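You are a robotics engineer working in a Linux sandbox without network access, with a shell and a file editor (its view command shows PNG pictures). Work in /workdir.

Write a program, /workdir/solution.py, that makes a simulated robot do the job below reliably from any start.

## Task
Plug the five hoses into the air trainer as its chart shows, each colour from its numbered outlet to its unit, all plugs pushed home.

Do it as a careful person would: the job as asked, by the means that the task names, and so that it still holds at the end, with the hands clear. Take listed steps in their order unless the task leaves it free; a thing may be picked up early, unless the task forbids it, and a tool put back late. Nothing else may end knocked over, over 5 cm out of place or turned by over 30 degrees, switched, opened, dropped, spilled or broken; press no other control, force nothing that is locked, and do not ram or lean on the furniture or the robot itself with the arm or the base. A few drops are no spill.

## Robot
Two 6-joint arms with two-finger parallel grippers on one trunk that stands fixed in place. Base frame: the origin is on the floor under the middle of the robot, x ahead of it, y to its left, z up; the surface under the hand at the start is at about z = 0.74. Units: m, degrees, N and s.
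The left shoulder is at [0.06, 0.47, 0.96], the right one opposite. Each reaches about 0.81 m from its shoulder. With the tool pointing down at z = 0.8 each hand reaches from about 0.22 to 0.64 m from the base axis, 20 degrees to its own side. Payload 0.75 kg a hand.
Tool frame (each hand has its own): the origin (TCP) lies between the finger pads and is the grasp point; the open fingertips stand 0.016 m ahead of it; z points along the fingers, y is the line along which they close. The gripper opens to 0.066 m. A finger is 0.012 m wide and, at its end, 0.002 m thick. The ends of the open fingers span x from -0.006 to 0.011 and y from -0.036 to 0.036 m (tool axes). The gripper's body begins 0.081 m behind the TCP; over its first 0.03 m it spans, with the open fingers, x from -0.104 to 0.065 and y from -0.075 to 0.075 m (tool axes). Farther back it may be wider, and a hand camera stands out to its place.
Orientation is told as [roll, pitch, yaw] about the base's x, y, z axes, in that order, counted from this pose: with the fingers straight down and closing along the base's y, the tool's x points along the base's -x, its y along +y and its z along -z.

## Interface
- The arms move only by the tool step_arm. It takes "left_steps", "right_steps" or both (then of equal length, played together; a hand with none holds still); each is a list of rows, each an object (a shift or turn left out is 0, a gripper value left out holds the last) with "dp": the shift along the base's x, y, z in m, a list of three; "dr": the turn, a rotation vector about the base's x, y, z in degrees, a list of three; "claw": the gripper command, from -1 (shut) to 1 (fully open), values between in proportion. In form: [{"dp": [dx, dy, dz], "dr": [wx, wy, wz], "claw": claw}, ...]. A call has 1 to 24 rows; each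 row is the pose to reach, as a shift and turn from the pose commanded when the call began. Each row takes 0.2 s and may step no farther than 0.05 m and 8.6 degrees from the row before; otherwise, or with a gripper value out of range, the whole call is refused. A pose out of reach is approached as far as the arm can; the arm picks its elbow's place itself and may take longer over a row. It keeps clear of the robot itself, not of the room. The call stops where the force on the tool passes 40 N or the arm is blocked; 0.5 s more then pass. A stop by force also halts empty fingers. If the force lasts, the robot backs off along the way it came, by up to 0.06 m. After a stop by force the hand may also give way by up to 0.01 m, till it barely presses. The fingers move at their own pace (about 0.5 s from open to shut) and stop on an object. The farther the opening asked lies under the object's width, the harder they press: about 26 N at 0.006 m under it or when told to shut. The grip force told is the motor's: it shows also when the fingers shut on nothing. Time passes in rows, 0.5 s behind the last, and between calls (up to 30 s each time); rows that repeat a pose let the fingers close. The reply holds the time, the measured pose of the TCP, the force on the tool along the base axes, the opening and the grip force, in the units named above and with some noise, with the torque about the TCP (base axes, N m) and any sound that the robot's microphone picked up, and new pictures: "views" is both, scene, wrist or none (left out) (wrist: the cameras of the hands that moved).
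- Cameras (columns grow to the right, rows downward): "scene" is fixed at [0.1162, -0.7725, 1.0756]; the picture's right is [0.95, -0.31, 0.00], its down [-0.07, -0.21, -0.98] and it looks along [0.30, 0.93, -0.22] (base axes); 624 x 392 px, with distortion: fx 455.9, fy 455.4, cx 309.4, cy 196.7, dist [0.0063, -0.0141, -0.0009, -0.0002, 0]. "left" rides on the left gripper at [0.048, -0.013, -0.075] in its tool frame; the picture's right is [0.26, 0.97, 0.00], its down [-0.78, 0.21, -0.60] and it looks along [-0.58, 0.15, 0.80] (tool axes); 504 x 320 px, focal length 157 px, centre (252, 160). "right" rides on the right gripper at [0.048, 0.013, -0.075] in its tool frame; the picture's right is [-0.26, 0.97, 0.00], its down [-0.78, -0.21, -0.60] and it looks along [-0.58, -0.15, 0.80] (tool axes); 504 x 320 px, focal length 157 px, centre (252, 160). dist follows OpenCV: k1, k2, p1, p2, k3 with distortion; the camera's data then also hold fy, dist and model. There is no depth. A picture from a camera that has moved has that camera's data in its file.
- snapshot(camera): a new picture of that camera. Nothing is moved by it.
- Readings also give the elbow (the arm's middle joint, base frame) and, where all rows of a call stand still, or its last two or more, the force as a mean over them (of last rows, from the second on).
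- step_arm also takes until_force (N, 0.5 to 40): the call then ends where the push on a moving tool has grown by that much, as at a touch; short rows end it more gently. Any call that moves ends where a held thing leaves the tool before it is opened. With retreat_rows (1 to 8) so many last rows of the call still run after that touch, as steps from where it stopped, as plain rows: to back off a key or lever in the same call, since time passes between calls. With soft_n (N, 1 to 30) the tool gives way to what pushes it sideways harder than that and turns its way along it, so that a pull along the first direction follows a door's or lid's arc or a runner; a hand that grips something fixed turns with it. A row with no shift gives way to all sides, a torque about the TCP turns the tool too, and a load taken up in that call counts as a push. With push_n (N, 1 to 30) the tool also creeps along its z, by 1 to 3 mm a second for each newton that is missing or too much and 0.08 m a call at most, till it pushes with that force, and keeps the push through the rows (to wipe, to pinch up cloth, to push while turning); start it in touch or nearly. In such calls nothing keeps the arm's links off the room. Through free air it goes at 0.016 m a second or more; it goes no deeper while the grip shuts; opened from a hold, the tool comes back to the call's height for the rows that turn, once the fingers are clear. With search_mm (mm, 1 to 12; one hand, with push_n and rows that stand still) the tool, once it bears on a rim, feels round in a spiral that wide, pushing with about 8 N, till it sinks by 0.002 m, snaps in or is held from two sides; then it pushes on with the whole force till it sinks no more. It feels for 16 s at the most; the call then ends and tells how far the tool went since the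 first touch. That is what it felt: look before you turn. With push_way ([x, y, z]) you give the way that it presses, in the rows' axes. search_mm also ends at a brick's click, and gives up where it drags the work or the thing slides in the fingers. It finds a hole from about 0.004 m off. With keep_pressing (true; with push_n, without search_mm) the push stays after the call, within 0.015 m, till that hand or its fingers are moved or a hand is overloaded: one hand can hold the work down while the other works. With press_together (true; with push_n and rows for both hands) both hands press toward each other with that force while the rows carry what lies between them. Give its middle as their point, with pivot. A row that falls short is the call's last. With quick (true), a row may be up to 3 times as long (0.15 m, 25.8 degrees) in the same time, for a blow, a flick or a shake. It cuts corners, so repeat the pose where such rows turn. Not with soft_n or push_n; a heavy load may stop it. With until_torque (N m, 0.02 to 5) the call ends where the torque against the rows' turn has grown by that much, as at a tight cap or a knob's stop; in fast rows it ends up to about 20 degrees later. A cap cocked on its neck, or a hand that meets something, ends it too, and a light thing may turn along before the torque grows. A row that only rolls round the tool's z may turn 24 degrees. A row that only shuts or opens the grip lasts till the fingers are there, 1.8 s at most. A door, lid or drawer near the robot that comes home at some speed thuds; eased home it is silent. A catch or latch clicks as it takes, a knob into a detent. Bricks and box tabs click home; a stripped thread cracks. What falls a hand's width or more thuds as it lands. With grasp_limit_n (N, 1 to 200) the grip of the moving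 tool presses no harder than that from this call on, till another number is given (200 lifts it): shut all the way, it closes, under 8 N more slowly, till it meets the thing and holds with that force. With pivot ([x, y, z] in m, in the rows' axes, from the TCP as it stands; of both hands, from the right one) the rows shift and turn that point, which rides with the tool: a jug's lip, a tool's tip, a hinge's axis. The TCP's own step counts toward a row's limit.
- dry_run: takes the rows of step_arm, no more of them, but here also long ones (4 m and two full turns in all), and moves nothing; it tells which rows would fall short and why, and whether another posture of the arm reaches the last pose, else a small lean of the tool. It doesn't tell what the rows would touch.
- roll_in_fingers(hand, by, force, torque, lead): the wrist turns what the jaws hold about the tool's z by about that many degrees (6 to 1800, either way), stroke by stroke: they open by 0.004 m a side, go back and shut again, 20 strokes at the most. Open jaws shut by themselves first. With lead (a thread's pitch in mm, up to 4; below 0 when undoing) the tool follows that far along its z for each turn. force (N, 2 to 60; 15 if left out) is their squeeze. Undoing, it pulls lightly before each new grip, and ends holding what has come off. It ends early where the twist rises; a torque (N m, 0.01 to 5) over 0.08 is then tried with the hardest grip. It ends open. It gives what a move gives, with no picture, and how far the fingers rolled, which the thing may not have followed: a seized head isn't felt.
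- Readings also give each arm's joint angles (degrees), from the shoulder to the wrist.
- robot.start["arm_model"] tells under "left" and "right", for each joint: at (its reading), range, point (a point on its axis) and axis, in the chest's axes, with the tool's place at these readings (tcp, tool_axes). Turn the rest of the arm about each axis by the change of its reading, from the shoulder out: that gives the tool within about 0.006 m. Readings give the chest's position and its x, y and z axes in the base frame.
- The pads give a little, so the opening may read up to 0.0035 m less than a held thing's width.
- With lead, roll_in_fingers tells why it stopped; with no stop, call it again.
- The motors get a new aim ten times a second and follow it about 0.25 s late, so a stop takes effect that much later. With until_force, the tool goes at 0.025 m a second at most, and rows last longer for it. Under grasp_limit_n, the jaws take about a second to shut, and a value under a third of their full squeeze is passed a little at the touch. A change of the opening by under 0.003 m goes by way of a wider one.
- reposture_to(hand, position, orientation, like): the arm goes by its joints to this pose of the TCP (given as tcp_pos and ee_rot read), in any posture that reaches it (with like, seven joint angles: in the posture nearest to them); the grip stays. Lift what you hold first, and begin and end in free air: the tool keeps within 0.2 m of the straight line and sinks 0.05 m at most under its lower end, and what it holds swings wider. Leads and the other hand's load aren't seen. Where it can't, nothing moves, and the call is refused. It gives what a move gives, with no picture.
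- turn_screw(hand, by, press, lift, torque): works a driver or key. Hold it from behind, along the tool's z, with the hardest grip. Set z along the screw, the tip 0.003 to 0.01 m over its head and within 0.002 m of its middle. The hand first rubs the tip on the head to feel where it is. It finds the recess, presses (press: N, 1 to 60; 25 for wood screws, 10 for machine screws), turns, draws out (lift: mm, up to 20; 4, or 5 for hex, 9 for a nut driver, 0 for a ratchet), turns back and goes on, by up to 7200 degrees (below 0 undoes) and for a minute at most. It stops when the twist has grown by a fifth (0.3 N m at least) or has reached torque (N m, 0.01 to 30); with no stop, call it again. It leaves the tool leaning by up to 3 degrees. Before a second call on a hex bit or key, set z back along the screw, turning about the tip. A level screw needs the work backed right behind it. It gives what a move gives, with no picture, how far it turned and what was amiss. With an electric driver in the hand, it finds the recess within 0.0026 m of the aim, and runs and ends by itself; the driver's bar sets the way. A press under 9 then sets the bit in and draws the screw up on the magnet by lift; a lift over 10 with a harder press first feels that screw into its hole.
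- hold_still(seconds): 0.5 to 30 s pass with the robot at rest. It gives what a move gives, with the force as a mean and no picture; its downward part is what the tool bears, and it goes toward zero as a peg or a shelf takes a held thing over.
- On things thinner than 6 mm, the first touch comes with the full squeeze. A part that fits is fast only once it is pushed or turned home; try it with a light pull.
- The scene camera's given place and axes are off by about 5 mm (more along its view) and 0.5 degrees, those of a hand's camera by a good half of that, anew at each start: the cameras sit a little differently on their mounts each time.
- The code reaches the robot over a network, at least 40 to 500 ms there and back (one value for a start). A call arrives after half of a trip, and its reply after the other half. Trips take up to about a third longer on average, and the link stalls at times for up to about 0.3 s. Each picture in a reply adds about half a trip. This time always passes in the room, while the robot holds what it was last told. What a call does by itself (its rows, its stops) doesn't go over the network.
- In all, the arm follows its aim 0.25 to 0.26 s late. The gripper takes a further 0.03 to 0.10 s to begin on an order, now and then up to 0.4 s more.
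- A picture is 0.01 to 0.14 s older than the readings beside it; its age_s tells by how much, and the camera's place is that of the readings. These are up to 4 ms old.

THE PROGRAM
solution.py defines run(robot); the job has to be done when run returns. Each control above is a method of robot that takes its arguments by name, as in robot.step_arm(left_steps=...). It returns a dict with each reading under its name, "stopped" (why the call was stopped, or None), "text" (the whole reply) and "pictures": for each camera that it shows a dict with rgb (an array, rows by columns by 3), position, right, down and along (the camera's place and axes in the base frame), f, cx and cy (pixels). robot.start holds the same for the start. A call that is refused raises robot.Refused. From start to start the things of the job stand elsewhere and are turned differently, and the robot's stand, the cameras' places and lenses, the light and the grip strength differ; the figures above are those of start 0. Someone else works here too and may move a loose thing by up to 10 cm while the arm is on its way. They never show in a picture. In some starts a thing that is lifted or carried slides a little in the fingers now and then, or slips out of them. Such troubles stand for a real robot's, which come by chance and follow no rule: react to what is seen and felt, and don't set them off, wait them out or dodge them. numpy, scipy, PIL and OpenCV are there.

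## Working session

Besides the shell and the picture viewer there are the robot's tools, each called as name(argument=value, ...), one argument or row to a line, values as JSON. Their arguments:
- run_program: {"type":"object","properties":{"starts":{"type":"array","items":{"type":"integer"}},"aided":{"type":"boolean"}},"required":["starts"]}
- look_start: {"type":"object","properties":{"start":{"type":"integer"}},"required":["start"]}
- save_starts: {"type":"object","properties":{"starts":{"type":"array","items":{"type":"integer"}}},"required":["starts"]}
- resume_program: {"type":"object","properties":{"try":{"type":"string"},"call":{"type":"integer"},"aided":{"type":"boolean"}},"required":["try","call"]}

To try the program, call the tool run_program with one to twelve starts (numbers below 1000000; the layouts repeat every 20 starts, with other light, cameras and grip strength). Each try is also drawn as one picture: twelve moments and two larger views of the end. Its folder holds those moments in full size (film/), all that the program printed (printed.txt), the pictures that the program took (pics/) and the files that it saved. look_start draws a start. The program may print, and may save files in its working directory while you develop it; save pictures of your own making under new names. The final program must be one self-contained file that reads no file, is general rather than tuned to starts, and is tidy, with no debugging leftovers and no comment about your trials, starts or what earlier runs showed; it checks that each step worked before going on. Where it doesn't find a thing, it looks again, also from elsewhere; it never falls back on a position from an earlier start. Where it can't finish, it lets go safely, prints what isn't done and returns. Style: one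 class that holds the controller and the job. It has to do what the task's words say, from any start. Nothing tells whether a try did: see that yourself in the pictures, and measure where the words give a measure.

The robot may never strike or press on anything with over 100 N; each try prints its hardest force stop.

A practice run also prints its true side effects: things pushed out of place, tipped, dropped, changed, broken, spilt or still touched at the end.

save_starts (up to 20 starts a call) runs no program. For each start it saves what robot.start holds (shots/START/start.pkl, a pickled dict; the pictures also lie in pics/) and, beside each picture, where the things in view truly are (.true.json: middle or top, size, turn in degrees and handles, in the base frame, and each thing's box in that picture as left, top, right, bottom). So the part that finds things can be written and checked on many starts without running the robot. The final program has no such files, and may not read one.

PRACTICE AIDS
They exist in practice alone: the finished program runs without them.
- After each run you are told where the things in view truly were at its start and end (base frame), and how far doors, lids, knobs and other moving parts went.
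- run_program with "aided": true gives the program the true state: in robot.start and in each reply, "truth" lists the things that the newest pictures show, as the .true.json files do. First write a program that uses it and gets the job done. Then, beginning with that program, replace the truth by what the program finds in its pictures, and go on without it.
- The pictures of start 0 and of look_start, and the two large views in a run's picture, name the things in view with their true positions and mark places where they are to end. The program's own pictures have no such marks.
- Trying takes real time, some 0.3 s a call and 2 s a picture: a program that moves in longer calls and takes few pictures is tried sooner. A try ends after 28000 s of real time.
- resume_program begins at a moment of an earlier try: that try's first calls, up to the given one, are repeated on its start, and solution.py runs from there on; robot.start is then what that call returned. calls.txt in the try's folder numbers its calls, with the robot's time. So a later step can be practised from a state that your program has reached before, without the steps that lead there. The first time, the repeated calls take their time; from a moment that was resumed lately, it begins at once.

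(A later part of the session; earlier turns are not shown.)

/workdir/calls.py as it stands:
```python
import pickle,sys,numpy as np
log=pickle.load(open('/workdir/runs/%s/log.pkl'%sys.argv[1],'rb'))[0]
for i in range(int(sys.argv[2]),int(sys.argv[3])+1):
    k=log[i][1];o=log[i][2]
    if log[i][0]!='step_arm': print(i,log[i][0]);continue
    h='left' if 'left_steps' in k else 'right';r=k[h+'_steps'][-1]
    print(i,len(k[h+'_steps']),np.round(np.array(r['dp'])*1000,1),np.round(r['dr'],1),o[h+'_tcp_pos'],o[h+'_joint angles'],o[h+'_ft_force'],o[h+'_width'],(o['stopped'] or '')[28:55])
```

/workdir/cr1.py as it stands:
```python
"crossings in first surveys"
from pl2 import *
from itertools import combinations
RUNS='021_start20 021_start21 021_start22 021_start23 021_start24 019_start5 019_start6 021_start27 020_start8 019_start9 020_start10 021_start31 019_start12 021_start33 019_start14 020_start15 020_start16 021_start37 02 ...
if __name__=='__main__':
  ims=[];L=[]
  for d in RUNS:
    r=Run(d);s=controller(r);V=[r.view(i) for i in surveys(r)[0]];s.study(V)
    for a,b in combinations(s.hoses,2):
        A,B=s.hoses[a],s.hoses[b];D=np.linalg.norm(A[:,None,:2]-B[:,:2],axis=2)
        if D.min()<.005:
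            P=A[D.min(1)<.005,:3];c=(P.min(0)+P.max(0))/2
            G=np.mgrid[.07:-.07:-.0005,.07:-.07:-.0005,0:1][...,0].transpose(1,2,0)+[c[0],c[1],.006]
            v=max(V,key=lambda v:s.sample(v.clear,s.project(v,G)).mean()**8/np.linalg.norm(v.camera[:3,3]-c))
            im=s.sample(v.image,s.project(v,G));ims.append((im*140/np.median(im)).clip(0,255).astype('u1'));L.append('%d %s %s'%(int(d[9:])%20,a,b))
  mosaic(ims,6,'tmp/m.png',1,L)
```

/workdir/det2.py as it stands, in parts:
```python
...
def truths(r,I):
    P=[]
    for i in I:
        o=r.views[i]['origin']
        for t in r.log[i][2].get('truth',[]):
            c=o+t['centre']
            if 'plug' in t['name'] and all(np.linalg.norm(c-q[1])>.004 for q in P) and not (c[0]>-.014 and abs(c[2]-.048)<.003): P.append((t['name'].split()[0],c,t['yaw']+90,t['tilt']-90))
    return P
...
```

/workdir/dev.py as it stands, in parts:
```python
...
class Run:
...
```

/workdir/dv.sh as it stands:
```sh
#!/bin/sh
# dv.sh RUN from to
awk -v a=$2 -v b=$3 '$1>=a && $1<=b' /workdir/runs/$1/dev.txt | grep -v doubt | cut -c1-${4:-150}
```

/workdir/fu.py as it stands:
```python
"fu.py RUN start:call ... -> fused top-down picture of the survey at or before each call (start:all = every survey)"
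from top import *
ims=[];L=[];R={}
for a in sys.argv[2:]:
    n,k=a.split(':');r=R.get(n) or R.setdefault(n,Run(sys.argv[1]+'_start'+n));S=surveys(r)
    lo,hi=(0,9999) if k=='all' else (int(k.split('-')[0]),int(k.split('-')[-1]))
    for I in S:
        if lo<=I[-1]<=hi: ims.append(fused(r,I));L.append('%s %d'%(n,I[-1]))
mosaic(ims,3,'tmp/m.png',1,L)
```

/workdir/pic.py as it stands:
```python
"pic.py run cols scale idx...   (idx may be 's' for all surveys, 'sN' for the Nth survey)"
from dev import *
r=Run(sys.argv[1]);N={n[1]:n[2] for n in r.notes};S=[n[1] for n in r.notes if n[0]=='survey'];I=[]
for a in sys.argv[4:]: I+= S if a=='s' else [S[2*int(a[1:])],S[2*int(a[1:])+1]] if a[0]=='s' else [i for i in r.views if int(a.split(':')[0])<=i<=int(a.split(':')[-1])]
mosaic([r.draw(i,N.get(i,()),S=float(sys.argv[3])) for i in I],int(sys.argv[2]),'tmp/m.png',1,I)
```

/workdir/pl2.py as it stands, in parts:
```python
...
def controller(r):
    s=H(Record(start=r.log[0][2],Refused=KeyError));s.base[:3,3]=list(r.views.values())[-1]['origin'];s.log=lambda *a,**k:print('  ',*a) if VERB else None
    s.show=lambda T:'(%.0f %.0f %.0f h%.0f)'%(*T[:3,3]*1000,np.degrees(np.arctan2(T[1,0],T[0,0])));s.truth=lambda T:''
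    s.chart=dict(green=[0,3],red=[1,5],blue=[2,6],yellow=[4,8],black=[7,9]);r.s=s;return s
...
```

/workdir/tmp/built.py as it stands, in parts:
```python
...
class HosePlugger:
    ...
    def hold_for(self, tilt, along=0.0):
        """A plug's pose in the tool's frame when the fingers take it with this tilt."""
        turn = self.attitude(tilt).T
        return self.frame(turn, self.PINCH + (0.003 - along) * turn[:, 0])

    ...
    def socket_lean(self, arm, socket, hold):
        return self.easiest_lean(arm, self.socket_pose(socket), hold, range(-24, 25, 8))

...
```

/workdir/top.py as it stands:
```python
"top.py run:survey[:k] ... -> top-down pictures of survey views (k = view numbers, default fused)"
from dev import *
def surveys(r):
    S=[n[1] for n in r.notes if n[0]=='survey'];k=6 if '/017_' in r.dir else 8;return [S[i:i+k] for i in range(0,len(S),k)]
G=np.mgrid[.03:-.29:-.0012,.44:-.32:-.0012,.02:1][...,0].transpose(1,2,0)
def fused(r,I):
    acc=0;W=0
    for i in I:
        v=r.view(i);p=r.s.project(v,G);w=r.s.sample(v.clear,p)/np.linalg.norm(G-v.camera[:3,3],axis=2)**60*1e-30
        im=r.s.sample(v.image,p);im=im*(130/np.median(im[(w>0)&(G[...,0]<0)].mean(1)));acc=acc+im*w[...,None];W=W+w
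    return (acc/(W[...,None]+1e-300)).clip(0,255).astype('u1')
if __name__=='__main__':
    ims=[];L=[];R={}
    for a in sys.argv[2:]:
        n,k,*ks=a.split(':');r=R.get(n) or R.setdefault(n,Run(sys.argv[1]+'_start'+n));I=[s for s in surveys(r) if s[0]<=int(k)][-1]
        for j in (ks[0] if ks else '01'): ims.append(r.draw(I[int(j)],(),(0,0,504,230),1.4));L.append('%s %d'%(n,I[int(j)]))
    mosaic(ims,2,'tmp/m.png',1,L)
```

View /workdir/tmp/m.png

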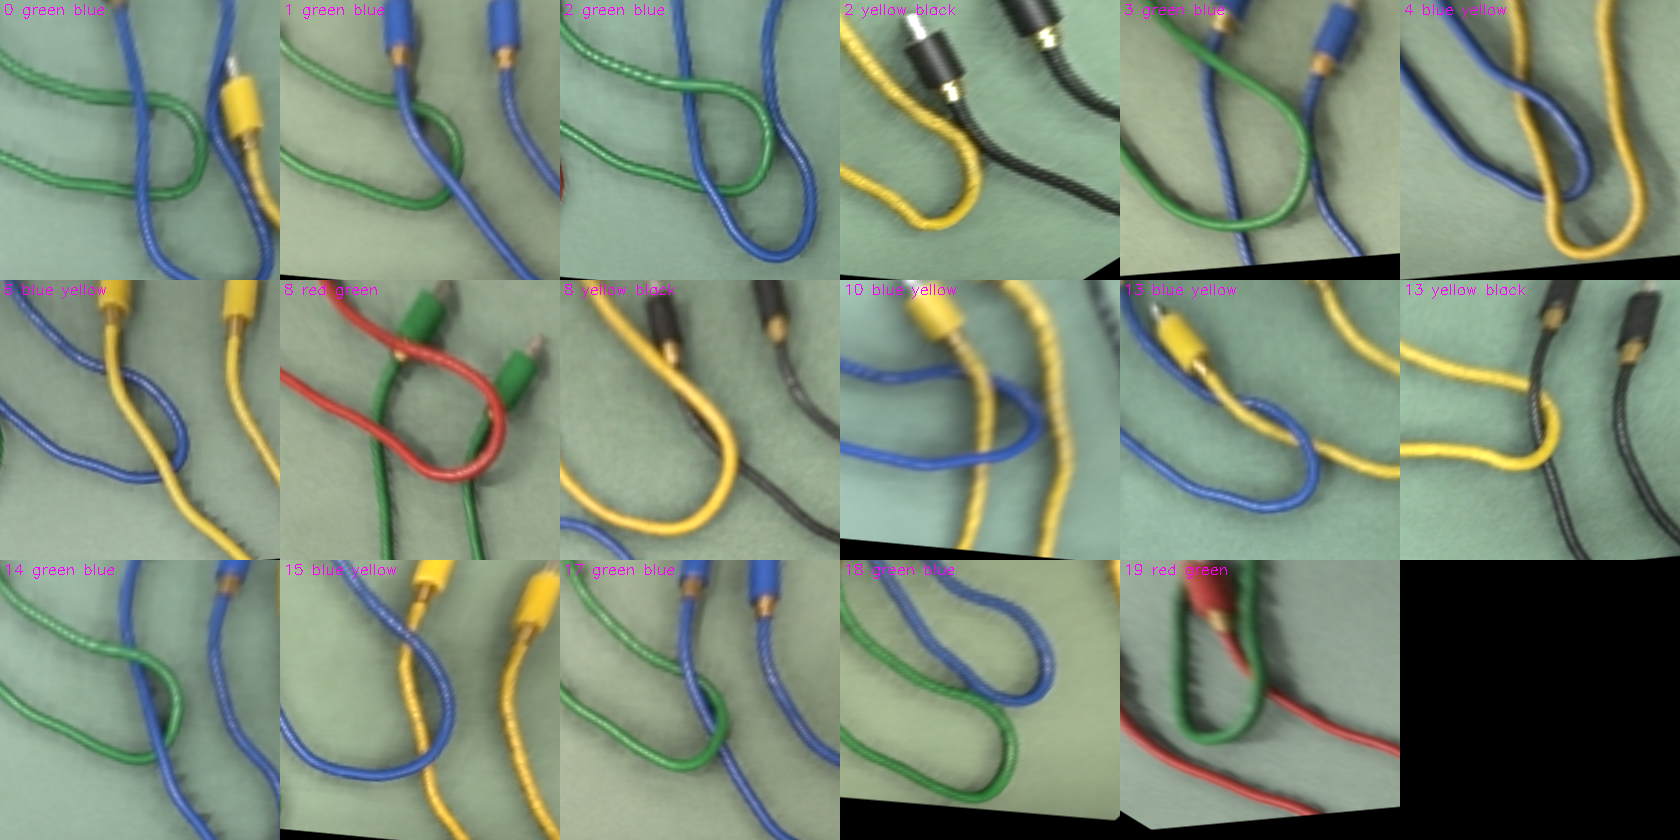

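```bash
cd /workdir && cat > tg.py <<'E'
"tug outcomes"
from det2 import *
import re
for d in sys.argv[1:]:
    r=Run(d);S=surveys(r);txt=open(r.dir+'/dev.txt').read()
    for m in re.finditer(r'(\d+) TAKE (\w+) (\d) tug (\w+)\n(?:.*\n){0,3}?\d+   grip 0 0.02 \[(.*?)\] cost \S+ \[(.*?)\]',txt):
        k=int(m[1]);b=[x for x in S if x[0]<=k][-1];a=[x for x in S if x[0]>k]
        if not a: continue
        f=lambda I:' '.join('(%.0f %.0f h%.0f)'%(*t[1][:2]*1000,(t[2]+180)%360-180) for t in truths(r,I) if t[0]==m[2])
        p=np.array(m[5].split(),float);g=np.array(m[6].split(),float)
        print(d[9:],k,m[2]+m[3],m[4][0],'at %.0f %.0f %.0f'%tuple(g),'by %.0f %.0f t%.0f'%(p[0]*1000,p[1]*1000,p[-1]*57),f(b),'->',f(a[0]))
E
python tg.py 021_start20 021_start22 021_start23 021_start24 021_start27 021_start31 021_start33 021_start38 021_start21
```

```text
20 619 red1 r at -160 8 23 by -20 40 t28 (-141 109 h58) -> (-146 111 h62)
20 651 red1 r at -163 22 18 by -50 50 t0 (-146 111 h62) -> (-122 109 h53)
20 690 red1 r at -153 -12 28 by -20 40 t28 (-122 109 h53) -> (-134 112 h57)
20 728 red1 r at -157 -34 31 by -50 50 t0 (-134 112 h57) -> (-134 112 h54)
20 768 red1 r at -166 -46 32 by -20 40 t28 (-134 112 h54) -> (-179 121 h68)
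22 401 green3 r at -166 -14 38 by -0 -40 t0 (-220 147 h-24) (-176 139 h-66) -> (-223 108 h-22) (-179 101 h-68)
22 435 green0 r at -168 -50 54 by -20 40 t-28 (-223 108 h-22) (-179 101 h-68) -> (-208 137 h-26) (-175 141 h-70)
22 467 green3 r at -168 66 23 by -90 -40 t-57 (-208 137 h-26) (-175 141 h-70) -> (-71 152 h-101) (-234 24 h99)
22 641 green0 l at -213 76 17 by 0 40 t-57 (-77 154 h-96) (-233 24 h97) -> (-69 93 h-131) (-260 94 h52)
23 209 yellow4 r at -159 -69 17 by -30 30 t28 (-136 -40 h50) -> (-149 -25 h60)
23 503 red5 l at -179 271 16 by -40 0 t0 (-140 322 h-6) (-146 268 h-6) -> (-166 309 h-13) (-184 267 h-9)
23 534 red5 l at -279 246 45 by 20 -40 t0 (-166 309 h-13) (-184 267 h-9) -> (-166 309 h-13) (-184 267 h-9)
23 567 red5 l at -225 272 16 by -40 -20 t0 (-166 309 h-13) (-184 267 h-9) -> (-199 298 h-14) (-219 252 h-12)
23 599 red5 l at -270 263 38 by 20 -40 t0 (-199 298 h-14) (-219 252 h-12) -> (-199 298 h-14) (-219 252 h-12)
23 628 red5 l at -256 272 54 by -0 -40 t0 (-199 298 h-14) (-219 252 h-12) -> (-199 298 h-14) (-219 252 h-12)
23 658 red5 l at -227 242 49 by 20 -40 t0 (-199 298 h-14) (-219 252 h-12) -> (-199 298 h-14) (-219 252 h-12)
23 689 red5 l at -231 247 33 by 20 -40 t0 (-199 298 h-14) (-219 252 h-12) -> (-199 298 h-14) (-219 252 h-12)
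23 720 red5 l at -214 254 18 by -0 -40 t0 (-199 298 h-14) (-219 252 h-12) -> (-200 297 h-14) (-218 250 h-12)
24 484 blue2 l at -167 -35 28 by -50 50 t-57 (-237 18 h-14) (-194 18 h-55) -> (-233 51 h-23) (-202 35 h-70)
24 518 blue2 l at -189 -2 28 by -30 60 t-57 (-233 51 h-23) (-202 35 h-70) -> (-66 11 h-122) (-186 90 h-113)
27 586 red5 l at -121 282 16 by -90 -40 t0 (-61 327 h-13) (-73 274 h-13) -> (-149 292 h-11) (-165 240 h-11)
31 350 green0 l at -177 169 17 by -70 0 t-57 (-54 179 h-138) (-82 145 h-174) -> (-165 88 h175) (-211 79 h134)
33 222 black7 r at -129 -171 17 by -100 0 t28 (-90 -133 h35) -> (-195 -133 h80)
33 426 blue6 r at -195 -92 17 by -70 70 t57 (-98 58 h20) (-75 7 h21) -> (-261 -22 h91) (-143 -17 h-116)
33 526 blue2 l at -262 -36 36 by 50 120 t-57 (-320 -35 h89) -> (-183 78 h70)
38 516 red5 l at -180 194 16 by -60 30 t57 (-75 284 h9) (-70 237 h12) -> (-215 349 h49) (-205 332 h64)
38 548 red5 l at -221 298 22 by -30 -30 t-57 (-215 349 h49) (-205 332 h64) -> (-222 338 h14) (-214 275 h6)
38 677 red1 r at -173 -67 43 by -40 90 t57 (-25 -28 h6) -> (-59 6 h-31) (-81 40 h-13)
21 224 black9 r at -84 -181 17 by -100 0 t-57 (-20 -213 h-37) -> (-163 -246 h-95)
```

```bash
cd /workdir && python fu.py 021 24:150-280 24:480-660 33:0-260 33:410-620 31:340-500
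```

```text
(no output)
```

View /workdir/tmp/m.png

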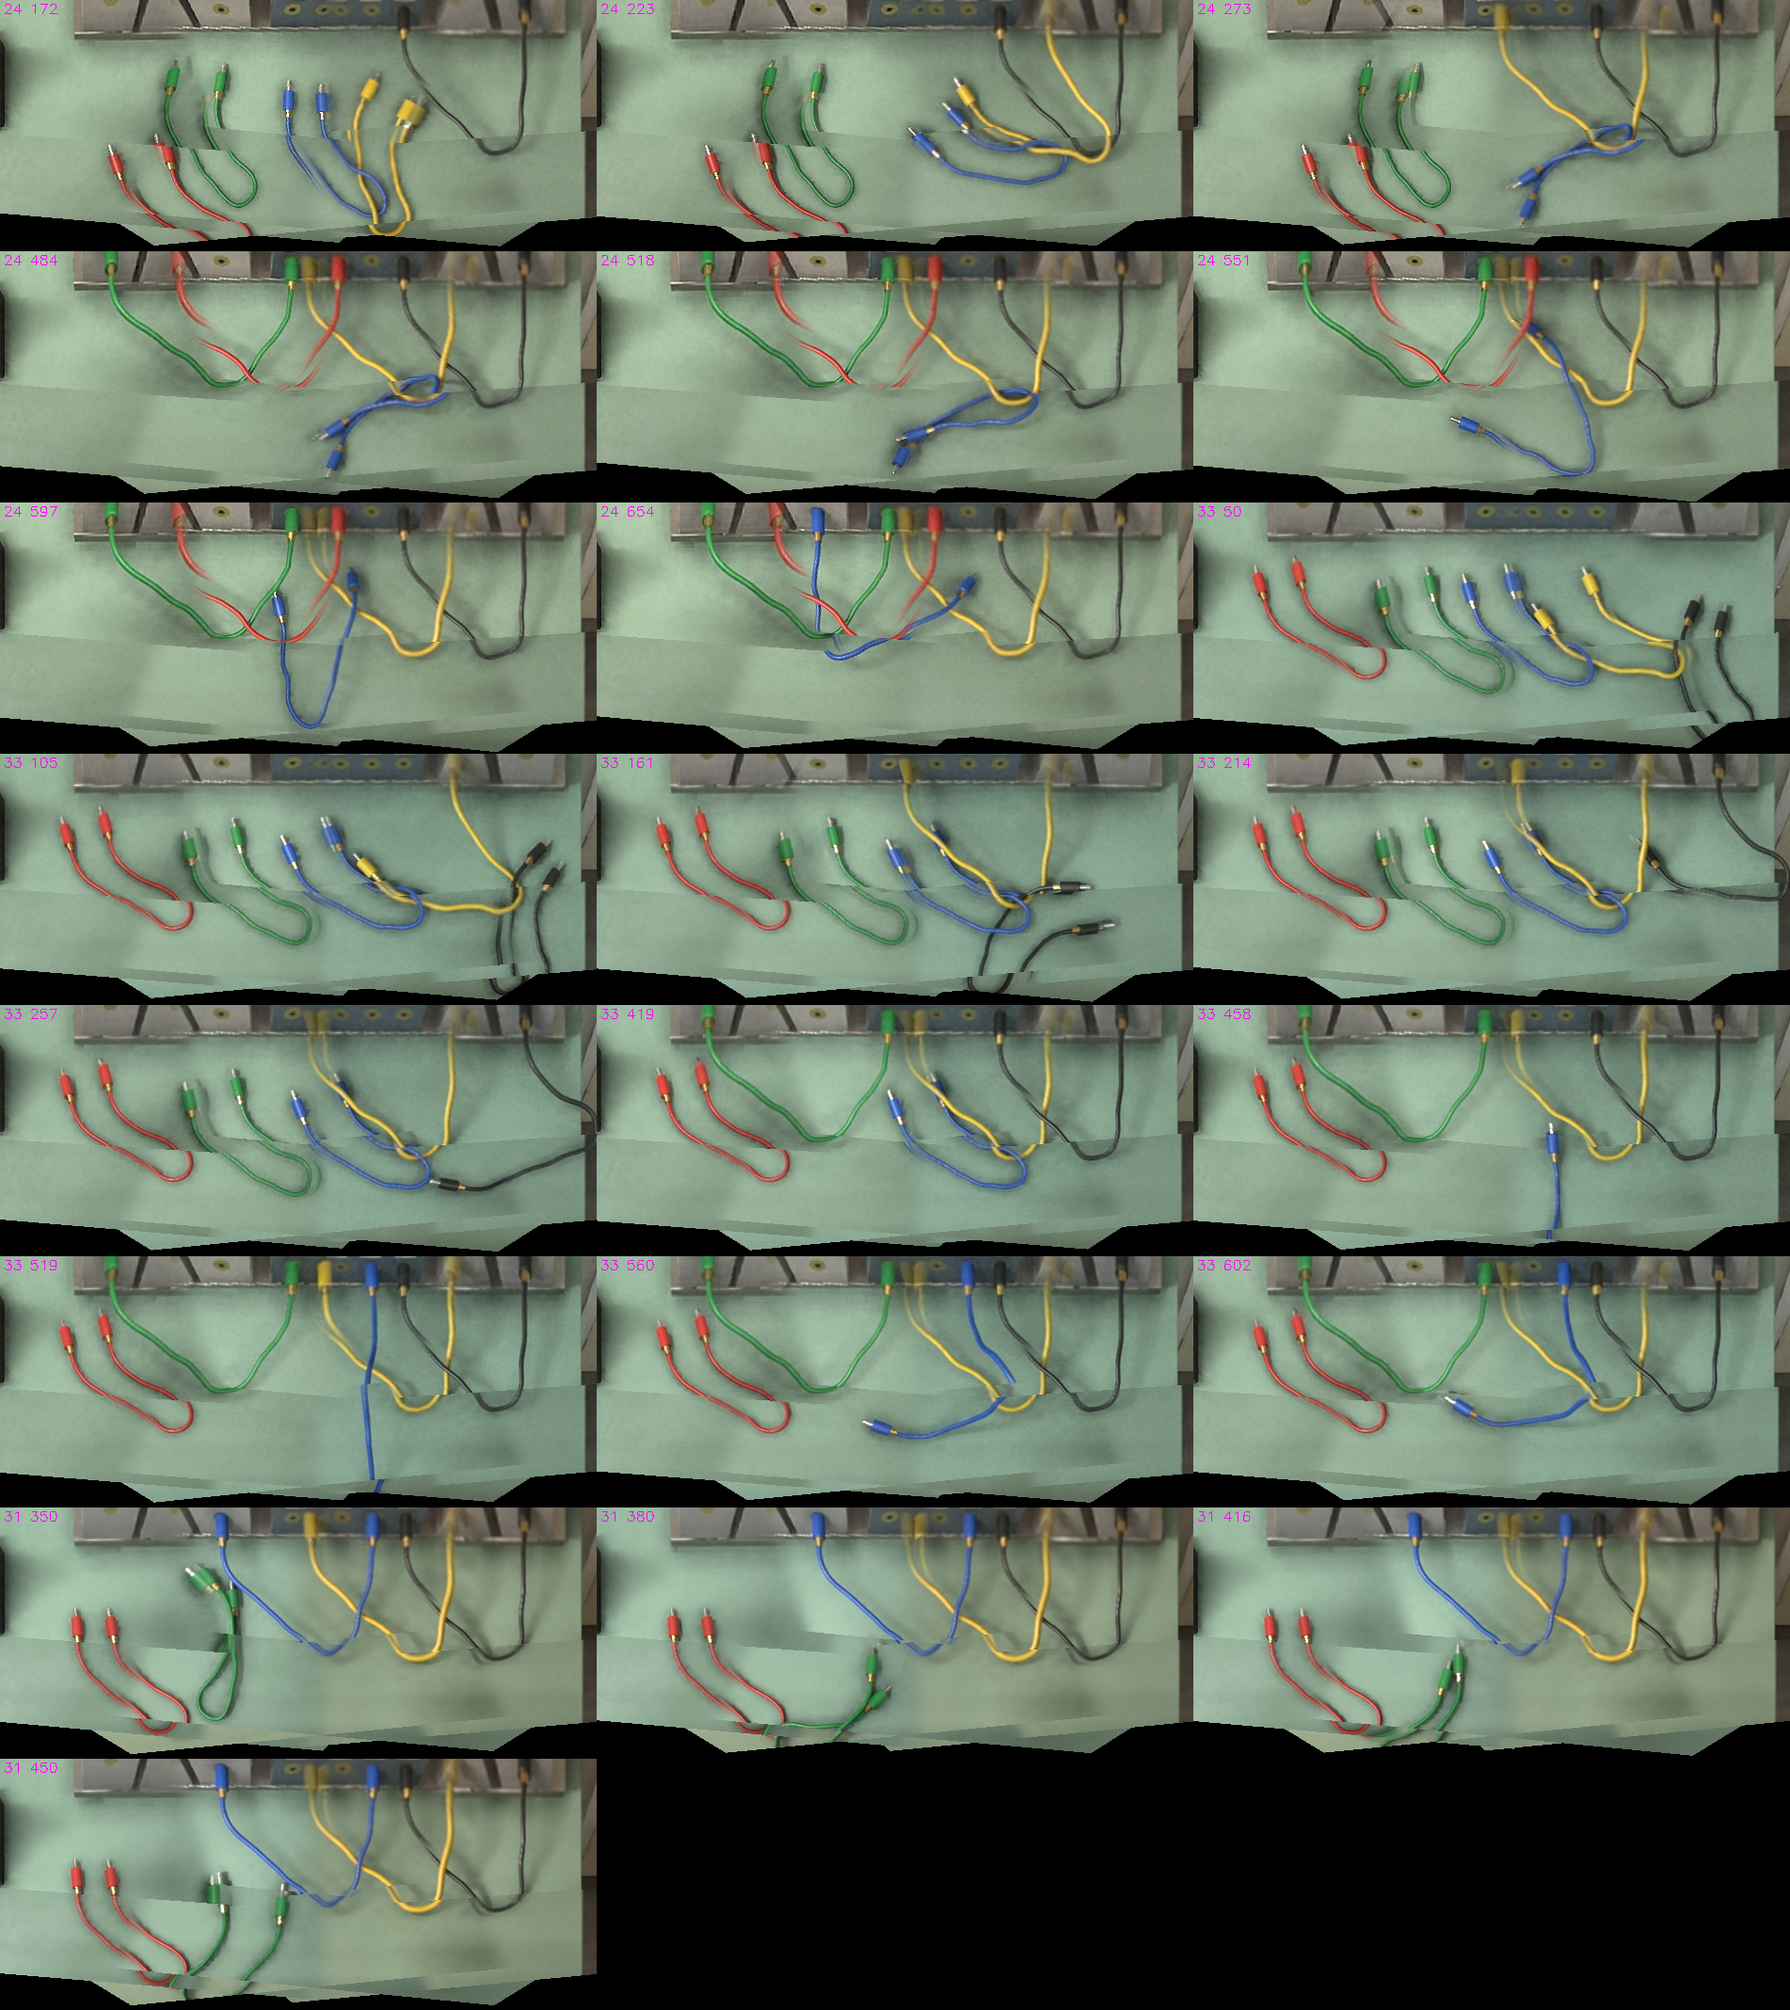

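```bash
cd /workdir
sh dv.sh 021_start38 824 1070 190 | grep -v -E "push|survey|  at "| head -60; sh dv.sh 021_start21 100 260 190 | grep -v -E "push|survey"; python calls.py 021_start22 716 726 | cut -c1-260
```

```text
824   red 1 (-161.3 -39.4 8.9 h-29 p6) score 0.82 drawback 8.0 snag 0 left t26 o0.030 sNone cost 4.3
824 TAKE red 1 None left
827 again (-160.6 -39.8 8.7 h-31 p1) 0.81
827 refined (-162.6 -39.2 7.9 h-27 p-1) true(-162.8 -40.1 8.0 h-28 p0)
827   grip 33 0.03 1 cost 1.5 [-167.99  -34.85   19.02]
833   closed 0.0136
840 hold 0.0136 (-37.2 227.9 48.3 h0 p-0) (-36.3 227.8 48.2 h1 p-0) true(-36.0 228.0 48.0 h0 p2)
842   aimed 8 [-2.63 -0.3  -0.06] [-2.8  3.4  1.2]
856 seat 1 red 0.70 (-12.3 227.8 48.0 h1 p0) true(-12.0 228.0 48.0 h0 p1)
872   red 5 (-115.9 82.4 13.5 h-96 p-20) score 0.46 drawback -12.0 snag 0 left t26 o0.021 s5 cost 1.8
872 TAKE red 5 5 left
875 TROUBLE the red plug isn't where it was seen
894   red 5 (-115.0 82.2 10.1 h-96 p-15) score 0.46 drawback -12.0 snag 0 left t20 o0.021 s5 cost 2.2
894 TAKE red 5 5 left
897 again (-115.9 81.2 14.1 h-93 p-16) 0.43
897 refined (-113.6 81.9 9.1 h-98 p-8) true(-113.7 81.0 9.3 h260 p-8)
897   grip 20 0.03 5 cost 13.0 [-114.61   85.45   19.78]
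905 TROUBLE something lies under the fingertips
924   red 5 (-117.3 75.5 14.8 h-110 p24) score 0.47 drawback -12.0 snag 0 left t10 o0.025 s5 cost 6.8
924 TAKE red 5 5 left
927 again (-119.9 72.3 15.8 h-90 p-23) 0.36
927 refined (-118.5 75.2 13.7 h-87 p-30) true(-117.1 73.7 10.0 h258 p-11)
927   grip 26 0.021 5 cost 2.0 [-120.09   77.07   24.62]
934   closed 0.0136
942 hold 0.0136 (-38.6 -2.4 50.0 h-0 p0) (-37.5 -3.2 50.4 h1 p7) true(-33.0 -3.0 47.8 h2 p24)
947   aimed 0 [-2.97  0.19  0.03] [-6.1  7.2  1.6]
966 seat 5 red EMPTY 0.24
982   red 5 (-19.4 3.3 55.8 h-20 p31) score 0.50 drawback -12.0 snag 0 left t26 o0.030 s5 cost 0.0
982 TAKE red 5 5 left
985 TROUBLE the red plug isn't where it was seen
1001   red 5 (-18.8 3.8 55.4 h-24 p32) score 0.52 drawback -12.0 snag 0 left t26 o0.030 s5 cost 0.0
1001 TAKE red 5 5 left
1004 TROUBLE the red plug isn't where it was seen
1020   red 5 (-18.8 4.0 55.4 h-24 p31) score 0.49 drawback -12.0 snag 0 left t26 o0.030 s5 cost 0.0
1020 TAKE red 5 5 left
1023 TROUBLE the red plug isn't where it was seen
1039   red 5 (-19.4 3.2 56.2 h-26 p38) score 0.52 drawback -12.0 snag 0 left t26 o0.030 s5 cost 0.2
1039 TAKE red 5 5 left
1043 TROUBLE the red plug isn't where it was seen
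1059   red 5 (-19.3 4.1 54.6 h-19 p33) score 0.50 drawback -12.0 snag 0 left t20 o0.030 s5 cost 0.3
1059 TAKE red 5 5 left
1062 again (-23.5 5.6 54.5 h-11 p-3) 0.39
1062 refined (-19.6 5.5 49.2 h-12 p-3) true(-19.0 4.4 48.1 h-12 p0)
1062   grip 26 0.03 5 cost 0.0 [-24.7    6.57  59.27]
104   tug black right at [-121.21 -113.79   26.21] by [-91.92 -91.92 -57.  ] cost 9.7
111 seek black [-0.07 -0.06  0.  ]
111   black 9 (-60.2 -60.7 32.4 h33 p-18) score 0.52 drawback -12.0 snag 0 right t33 o0.021 s9 cost 9.2
111   tug black right at [-128.01 -121.08   25.87] by [-92.39 -38.27 -57.  ] cost 10.0
111 TAKE black 9 9 right
114 again (-60.9 -60.8 32.5 h32 p-18) 0.53
114 refined (-58.7 -62.6 25.7 h37 p-13) true(-58.6 -62.2 26.5 h32 p-13)
114   grip 20 0.021 None cost 13.5 [-60.31 -60.19  35.56]
120   at [-2.98  0.92 -4.61] [-4.1 -1.6  4.6]
122   at [-3.11  0.45 -2.2 ] [-2.1  2.2 -0.2]
123   closed 0.0
123 TROUBLE the fingers stand 0.0000 m apart and have no proper hold
142   black 9 (-63.1 -56.5 19.9 h47 p-20) score 0.47 drawback -12.0 snag 0 right t33 o0.021 s9 cost 3.9
142   tug black right at [-115.66 -126.82   19.37] by [-91.92 -91.92 -57.  ] cost 10.5
142 TAKE black 9 9 right
145 again (-65.5 -58.6 21.5 h47 p-22) 0.44
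145 refined (-64.7 -59.4 17.0 h50 p-24) true(-65.2 -58.4 15.8 h43 p-17)
145   grip 33 0.021 9 cost 4.8 [-67.79 -58.69  26.81]
150   at [-0.81  1.91  2.04] [-4.1 -2.8  5.3]
152   at [0.8  0.59 1.44] [-2.08 -0.35  6.5 ]
153   closed 0.0
153 TROUBLE the fingers stand 0.0000 m apart and have no proper hold
172   black 9 (-62.3 -55.0 16.8 h45 p-23) score 0.47 drawback -12.0 snag 0 right t33 o0.021 s9 cost 3.5
172   tug black right at [ -95.81 -132.76   17.17] by [-91.92 -91.92 -28.5 ] cost 9.9
172 TAKE black 9 9 right
175 again (-64.5 -55.6 18.9 h45 p-24) 0.61
175 refined (-63.5 -56.5 12.8 h47 p-20) true(-63.3 -55.4 12.7 h42 p-19)
175   grip 33 0.021 9 cost 4.7 [-66.86 -55.98  22.47]
180   at [-1.91  1.44 -0.81] [-3.  -1.9  2.4]
180   at [-1.91  1.44 -0.81] [-3.  -1.9  2.4]
181   closed 0.0133
188 hold 0.0137 (-36.2 -231.1 47.9 h-0 p0) (-35.5 -230.7 48.0 h-0 p2) true(-26.0 -231.0 47.9 h4 p15)
195   aimed 0 [-7.3   4.78 -1.32] [-21.6  -2.1  -3.9]
208 seat 9 black EMPTY 0.09
224   black 9 (-18.9 -213.9 8.0 h-42 p3) score 0.69 drawback -12.0 snag 0 None
224   tug black right at [ -82.83 -181.01   16.67] by [-100.    0.  -57.] cost 5.3
224 TAKE black 9 tug right
227   grip 0 0.02 [-0.1  0.   0.  -0.  -0.  -1. ] cost 5.3 [ -83.85 -180.7    16.67]
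232   at [-0.28  0.59 -0.05] [-1.6 -1.9  1.8]
232   at [-0.28  0.59 -0.05] [-1.6 -1.9  1.8]
233   closed 0.0053
255   black 9 (-162.0 -245.0 8.5 h-91 p-5) score 0.65 drawback -12.0 snag 0 right t33 o0.030 s9 cost 0.3
255 TAKE black 9 9 right
259 not located
259 again (-161.4 -246.2 7.9 h-95 p-2) 0.85
259 refined (-162.3 -243.6 6.9 h-96 p-1) true(-162.8 -244.0 8.0 h265 p0)
259   grip 33 0.03 9 cost 0.7 [-161.61 -236.86   19.11]Traceback (most recent call last):
  File "/workdir/calls.py", line 4, in <module>
    k=log[i][1];o=log[i][2]
      ~~~^^^
TypeError: 'NoneType' object is not subscriptable
```

```bash
cd /workdir && cat > calls.py <<'E'
from dev import *
r=Run(sys.argv[1]);np.set_printoptions(precision=3,suppress=True)
for i in range(int(sys.argv[2]),int(sys.argv[3])+1):
    n,k,o=r.log[i]
    if n!='step_arm': print(i,n);continue
    h='left' if 'left_steps' in k else 'right';R=k[h+'_steps']
    print(i,h[0],len(R),np.array(R[-1]['dp']),np.round(R[-1]['dr']),'->',o[h+'_tcp_pos'],o[h+'_ee_rot'],'F',o[h+'_ft_force'],'w',o[h+'_width'],np.round(o[h+'_joint angles']),(o['stopped'] or '')[:60])
E
python calls.py 021_start22 716 726; python fu.py 021 21:0-260 38:824-1070; cp tmp/m.png tmp/m1.png; python pic.py 021_start38 3 1.2 875 897 942 962:966 985
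```

```text
716 r 2 [0. 0. 0.] [0. 0. 0.] -> [0.4169, 0.0045, 0.7607] [2.9, -17.0, 47.0] F [-3.2, -5.4, 1.7] w 0.0135 [53. 52.  0. 67.  2. 44.  4.] 
717 r 3 [-0.01  -0.003  0.028] [ 1. -1.  1.] -> [0.4109, -0.0027, 0.7743] [2.6, -17.2, 47.2] F [6.8, 5.4, -3.0] w 0.0135 [53. 49.  0. 71.  2. 43.  4.] 
718 r 3 [-0.016 -0.     0.007] [-0. -0.  0.] -> [0.4071, -0.0107, 0.782] [2.0, -17.8, 47.0] F [9.8, 7.5, -3.7] w 0.0135 [53. 46.  0. 75.  0. 41.  5.] 
719 r 6 [-0.012  0.011  0.051] [1. 1. 1.] -> [0.3823, 0.0054, 0.8243] [3.1, -16.2, 48.2] F [2.4, -1.0, -4.4] w 0.0135 [56. 42.  0. 73.  1. 49.  6.] 
720 r 2 [-0.     0.     0.006] [ 0. -0.  0.] -> [0.3838, 0.0067, 0.8329] [3.3, -16.9, 48.2] F [3.4, 2.4, -3.0] w 0.0135 [55. 41.  0. 72.  2. 49.  6.] 
721 r 16 [-0.069  0.021 -0.025] [ -4.  -1. -49.] -> [0.3603, 0.0099, 0.8296] [-1.5, -19.9, -2.7] F [11.5, -0.4, -4.6] w 0.0135 [ 64.  47.   0.  63. -21.  65.  76.] 
722 r 9 [-0.044  0.02  -0.07 ] [1. 2. 3.] -> [0.3629, 0.0119, 0.7789] [-0.6, -19.7, -3.4] F [4.8, 3.8, -1.7] w 0.0135 [ 64.  52.   0.  64. -22.  59.  78.] stopped in row 8 (right hand): the arm was blocked; the comm
723 r 2 [-0.  0. -0.] [ 0.  0. -0.] -> [0.3631, 0.0121, 0.7794] [-0.6, -19.7, -3.5] F [5.6, 3.5, -1.3] w 0.0135 [ 64.  52.   0.  64. -22.  59.  78.] 
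724 r 2 [-0.001 -0.004 -0.02 ] [-1.  0. -0.] -> [0.3636, 0.011, 0.7751] [-0.1, -20.1, -3.5] F [5.2, 5.7, 1.3] w 0.0135 [ 64.  52.   0.  65. -22.  57.  79.] 
725 r 2 [0. 0. 0.] [0. 0. 0.] -> [0.3651, 0.0101, 0.7749] [0.0, -20.1, -3.9] F [3.4, 1.0, 1.7] w 0.0222 [ 64.  52.   0.  65. -22.  57.  79.] 
726 r 10 [-0.025  0.005  0.075] [ 1. -0.  0.] -> [0.3543, 0.0053, 0.8309] [-0.9, -20.1, -4.3] F [11.3, 6.4, -4.6] w 0.022 [ 65.  45.   0.  66. -21.  64.  78.] 
```

View /workdir/tmp/m1.png

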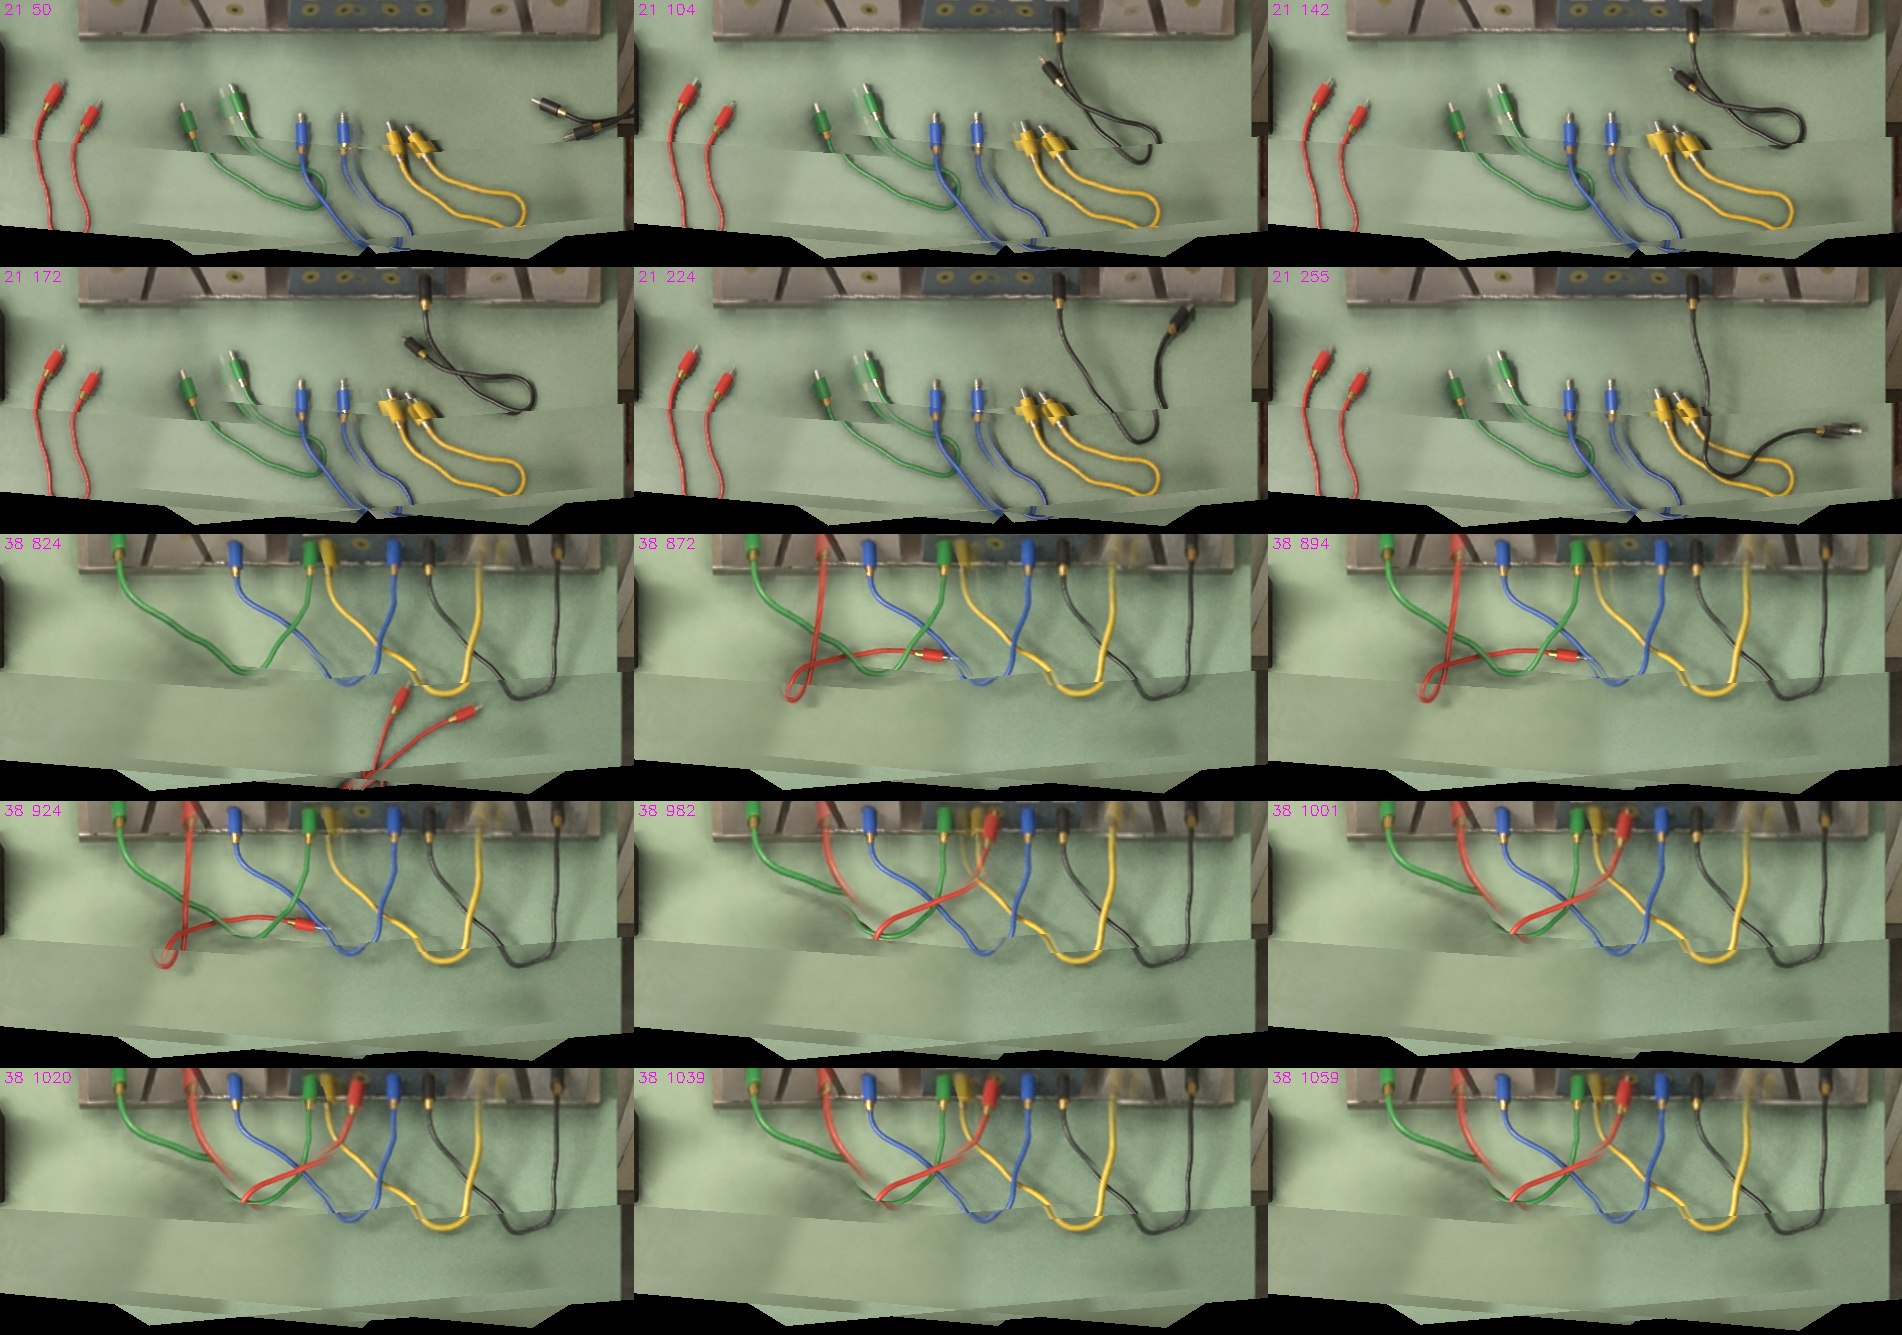

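View /workdir/tmp/m.png

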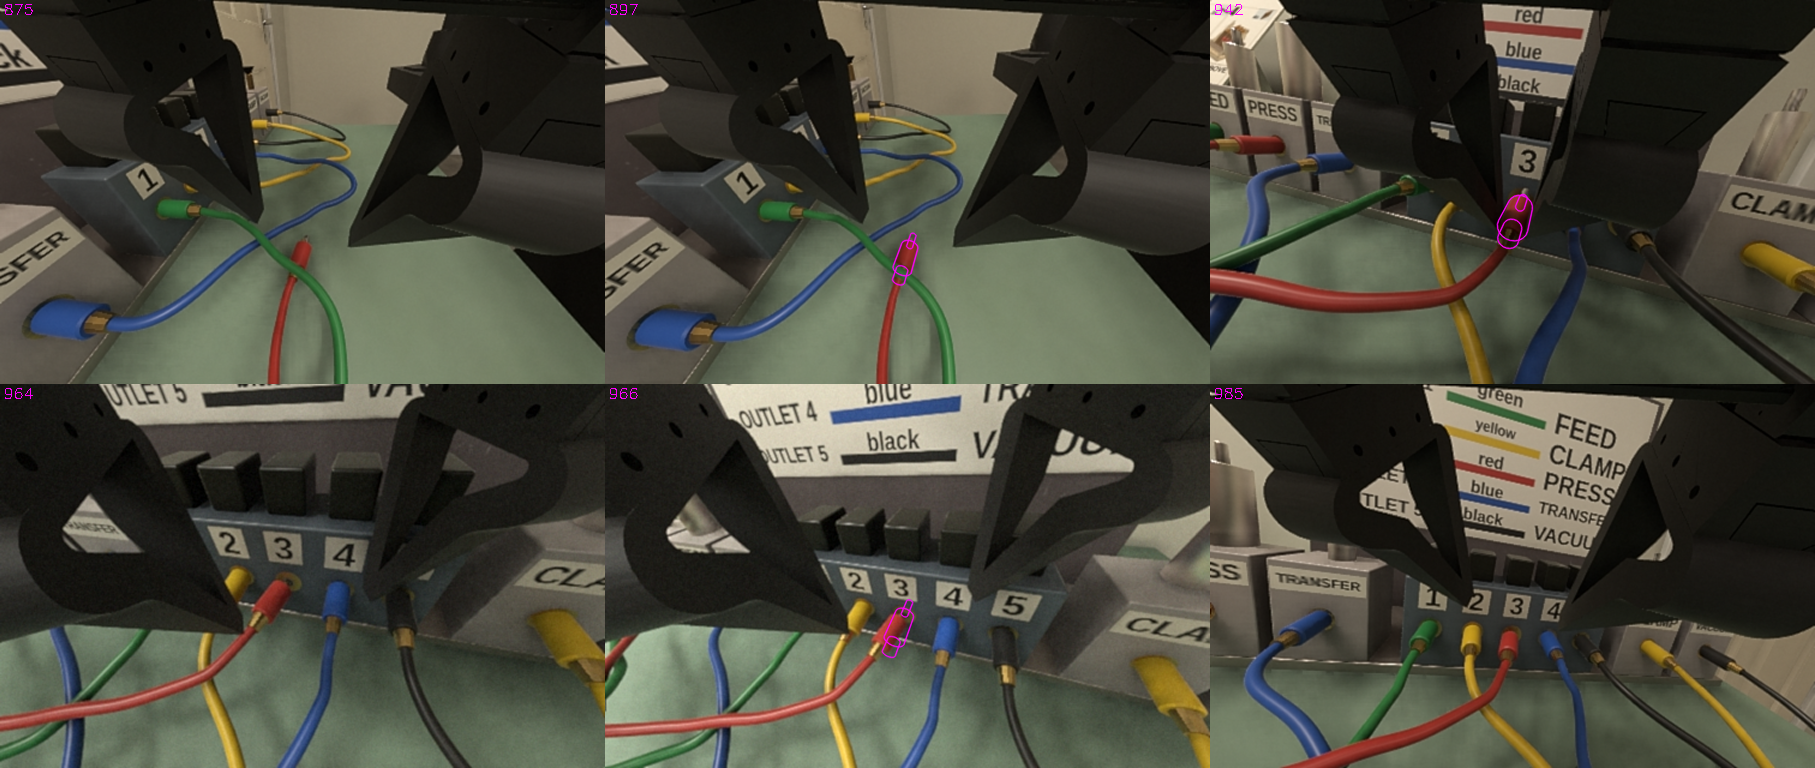

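```bash
cd /workdir && cat pl3.py; cat > st1.py <<'E'
from pl2 import *
for d in sys.argv[1:]:
    r=Run(d);s=controller(r);print(d,s.base[:3,3])
    for a in s.arms:
        for k in range(10):
            row=[s.socket_lean(a,k,s.hold_for(t))[0] for t in (5,10,15,20,26,33,40,45)]
            if min(row)<2.5: print(a.name[0],k,' '.join('%4.1f'%min(x,99) for x in row))
E
python st1.py 021_start27 021_start37 021_start23
```

```text
"all surveys of runs: detection error, lengths, plan"
from pl2 import *
for n in sys.argv[1:]:
    n,*lim=n.split(':');r=Run(n);s=controller(r);out=[];Ln=[];last=None
    for I in surveys(r)[:int(lim[0]) if lim else 99]:
        if r.views[I[0]]['plugged']==last and not lim: continue
        V=[r.view(i) for i in I];s.plugged=last=V[0].plugged;s.study(V);g=s.choose();T=truths(r,I);Ln+=[len(h)-1 for h in s.hoses.values()]
        bad=['%s(%.2f d%.0f)'%(p.colour,p.score,d) for p in s.plugs for d in [min([np.linalg.norm(p.pose[:3,3]+.002*p.pose[:3,0]-t[1]) for t in T if t[0]==p.colour],default=1)*1000] if d>7 or p.score<.3]
        out.append('%d:%s%s'%(I[0],g and '%s%d%s %.1f'%(g.plug.colour,g.plug.socket,'-TUG' if g.pull is not None else '-relay' if g.socket is None else '',g.cost),' !'+','.join(bad) if bad else ''))
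    print(n,np.percentile(Ln,[5,25,50,75,95])*7.5,'; '.join(out),flush=True)
021_start27 [-0.5    0.103 -0.74 ]
l 0 99.0 99.0 99.0 99.0  5.2  0.0  0.0  0.0
l 1 99.0 99.0 99.0 99.0 99.0  0.0  0.0  0.0
l 2 99.0 99.0 99.0 99.0 99.0  0.0  0.0  0.0
l 3 99.0 99.0  1.5  2.7  0.8  0.3  0.1  0.1
l 4 99.0 99.0  2.1  0.9  0.5  0.4  0.3  0.3
r 2 99.0 99.0 99.0 99.0  1.0  0.3  0.2  0.1
r 3 99.0  0.5  0.0  0.0  0.0  0.0  0.0  0.0
r 4 99.0  0.4  0.0  0.0  0.0  0.0  0.0  0.0
r 5 99.0  0.3  0.0  0.0  0.0  0.0  0.0  0.0
r 6 99.0  0.3  0.0  0.0  0.0  0.0  0.0  0.0
r 7 99.0  0.3  0.0  0.0  0.0  0.0  0.0  0.0
r 8 99.0 99.0 99.0 99.0  1.0  0.0  0.0  0.2
r 9 99.0 99.0 99.0 99.0  1.8  0.1  0.2  0.6
021_start37 [-0.5   -0.047 -0.74 ]
l 0 99.0 99.0 99.0 99.0  1.5  0.2  0.3  0.7
l 1 99.0 99.0 99.0 99.0 99.0  0.0  0.1  0.2
l 2 99.0 99.0 99.0 99.0  1.0  0.0  0.0  0.0
l 3 99.0  0.3  0.0  0.0  0.0  0.0  0.0  0.0
l 4 99.0  0.3  0.0  0.0  0.0  0.0  0.0  0.0
l 5 99.0  0.4  0.0  0.0  0.0  0.0  0.0  0.0
l 6 99.0  0.5  0.1  0.1  0.0  0.0  0.0  0.0
l 7 99.0  2.0  0.7  0.3  0.1  0.1  0.1  0.0
r 4 99.0 99.0 99.0  2.9  1.3  0.7  0.5  0.5
r 5 99.0 99.0  1.0  0.4  0.3  0.2  0.2  0.1
r 6 99.0  0.7  0.3  0.1  0.1  0.0  0.0  0.0
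r 7 99.0  0.7  0.1  0.0  0.0  0.0  0.0  0.0
r 8 99.0 99.0 99.0 99.0  1.0  0.0  0.0  0.0
r 9 99.0 99.0 99.0 99.0  5.3  0.0  0.0  0.0
021_start23 [-0.55   0.103 -0.74 ]
l 0 99.0 99.0 99.0 99.0  2.8  0.0  0.0  0.0
l 1 99.0 99.0 99.0 99.0 99.0  0.0  0.0  0.0
l 2 99.0 99.0 99.0 99.0 99.0  0.0  0.0  0.0
l 3 99.0 99.0 99.0 99.0 99.0 99.0  0.4  0.3
l 4 99.0 99.0 99.0 99.0 99.0  3.3  2.1  1.9
r 2 99.0 99.0 99.0 99.0  2.8  0.9  0.5  0.5
r 3 99.0  1.5  0.4  0.2  0.1  0.0  0.0  0.0
r 4 99.0  0.5  0.1  0.0  0.0  0.0  0.0  0.0
r 5 99.0  0.4  0.0  0.0  0.0  0.0  0.0  0.0
r 6 99.0  0.3  0.0  0.0  0.0  0.0  0.0  0.0
r 7 99.0  0.3  0.0  0.0  0.0  0.0  0.0  0.0
r 8 99.0 99.0 99.0 99.0  1.0  0.0  0.0  0.1
r 9 99.0 99.0 99.0 99.0  1.3  0.1  0.2  0.5
```

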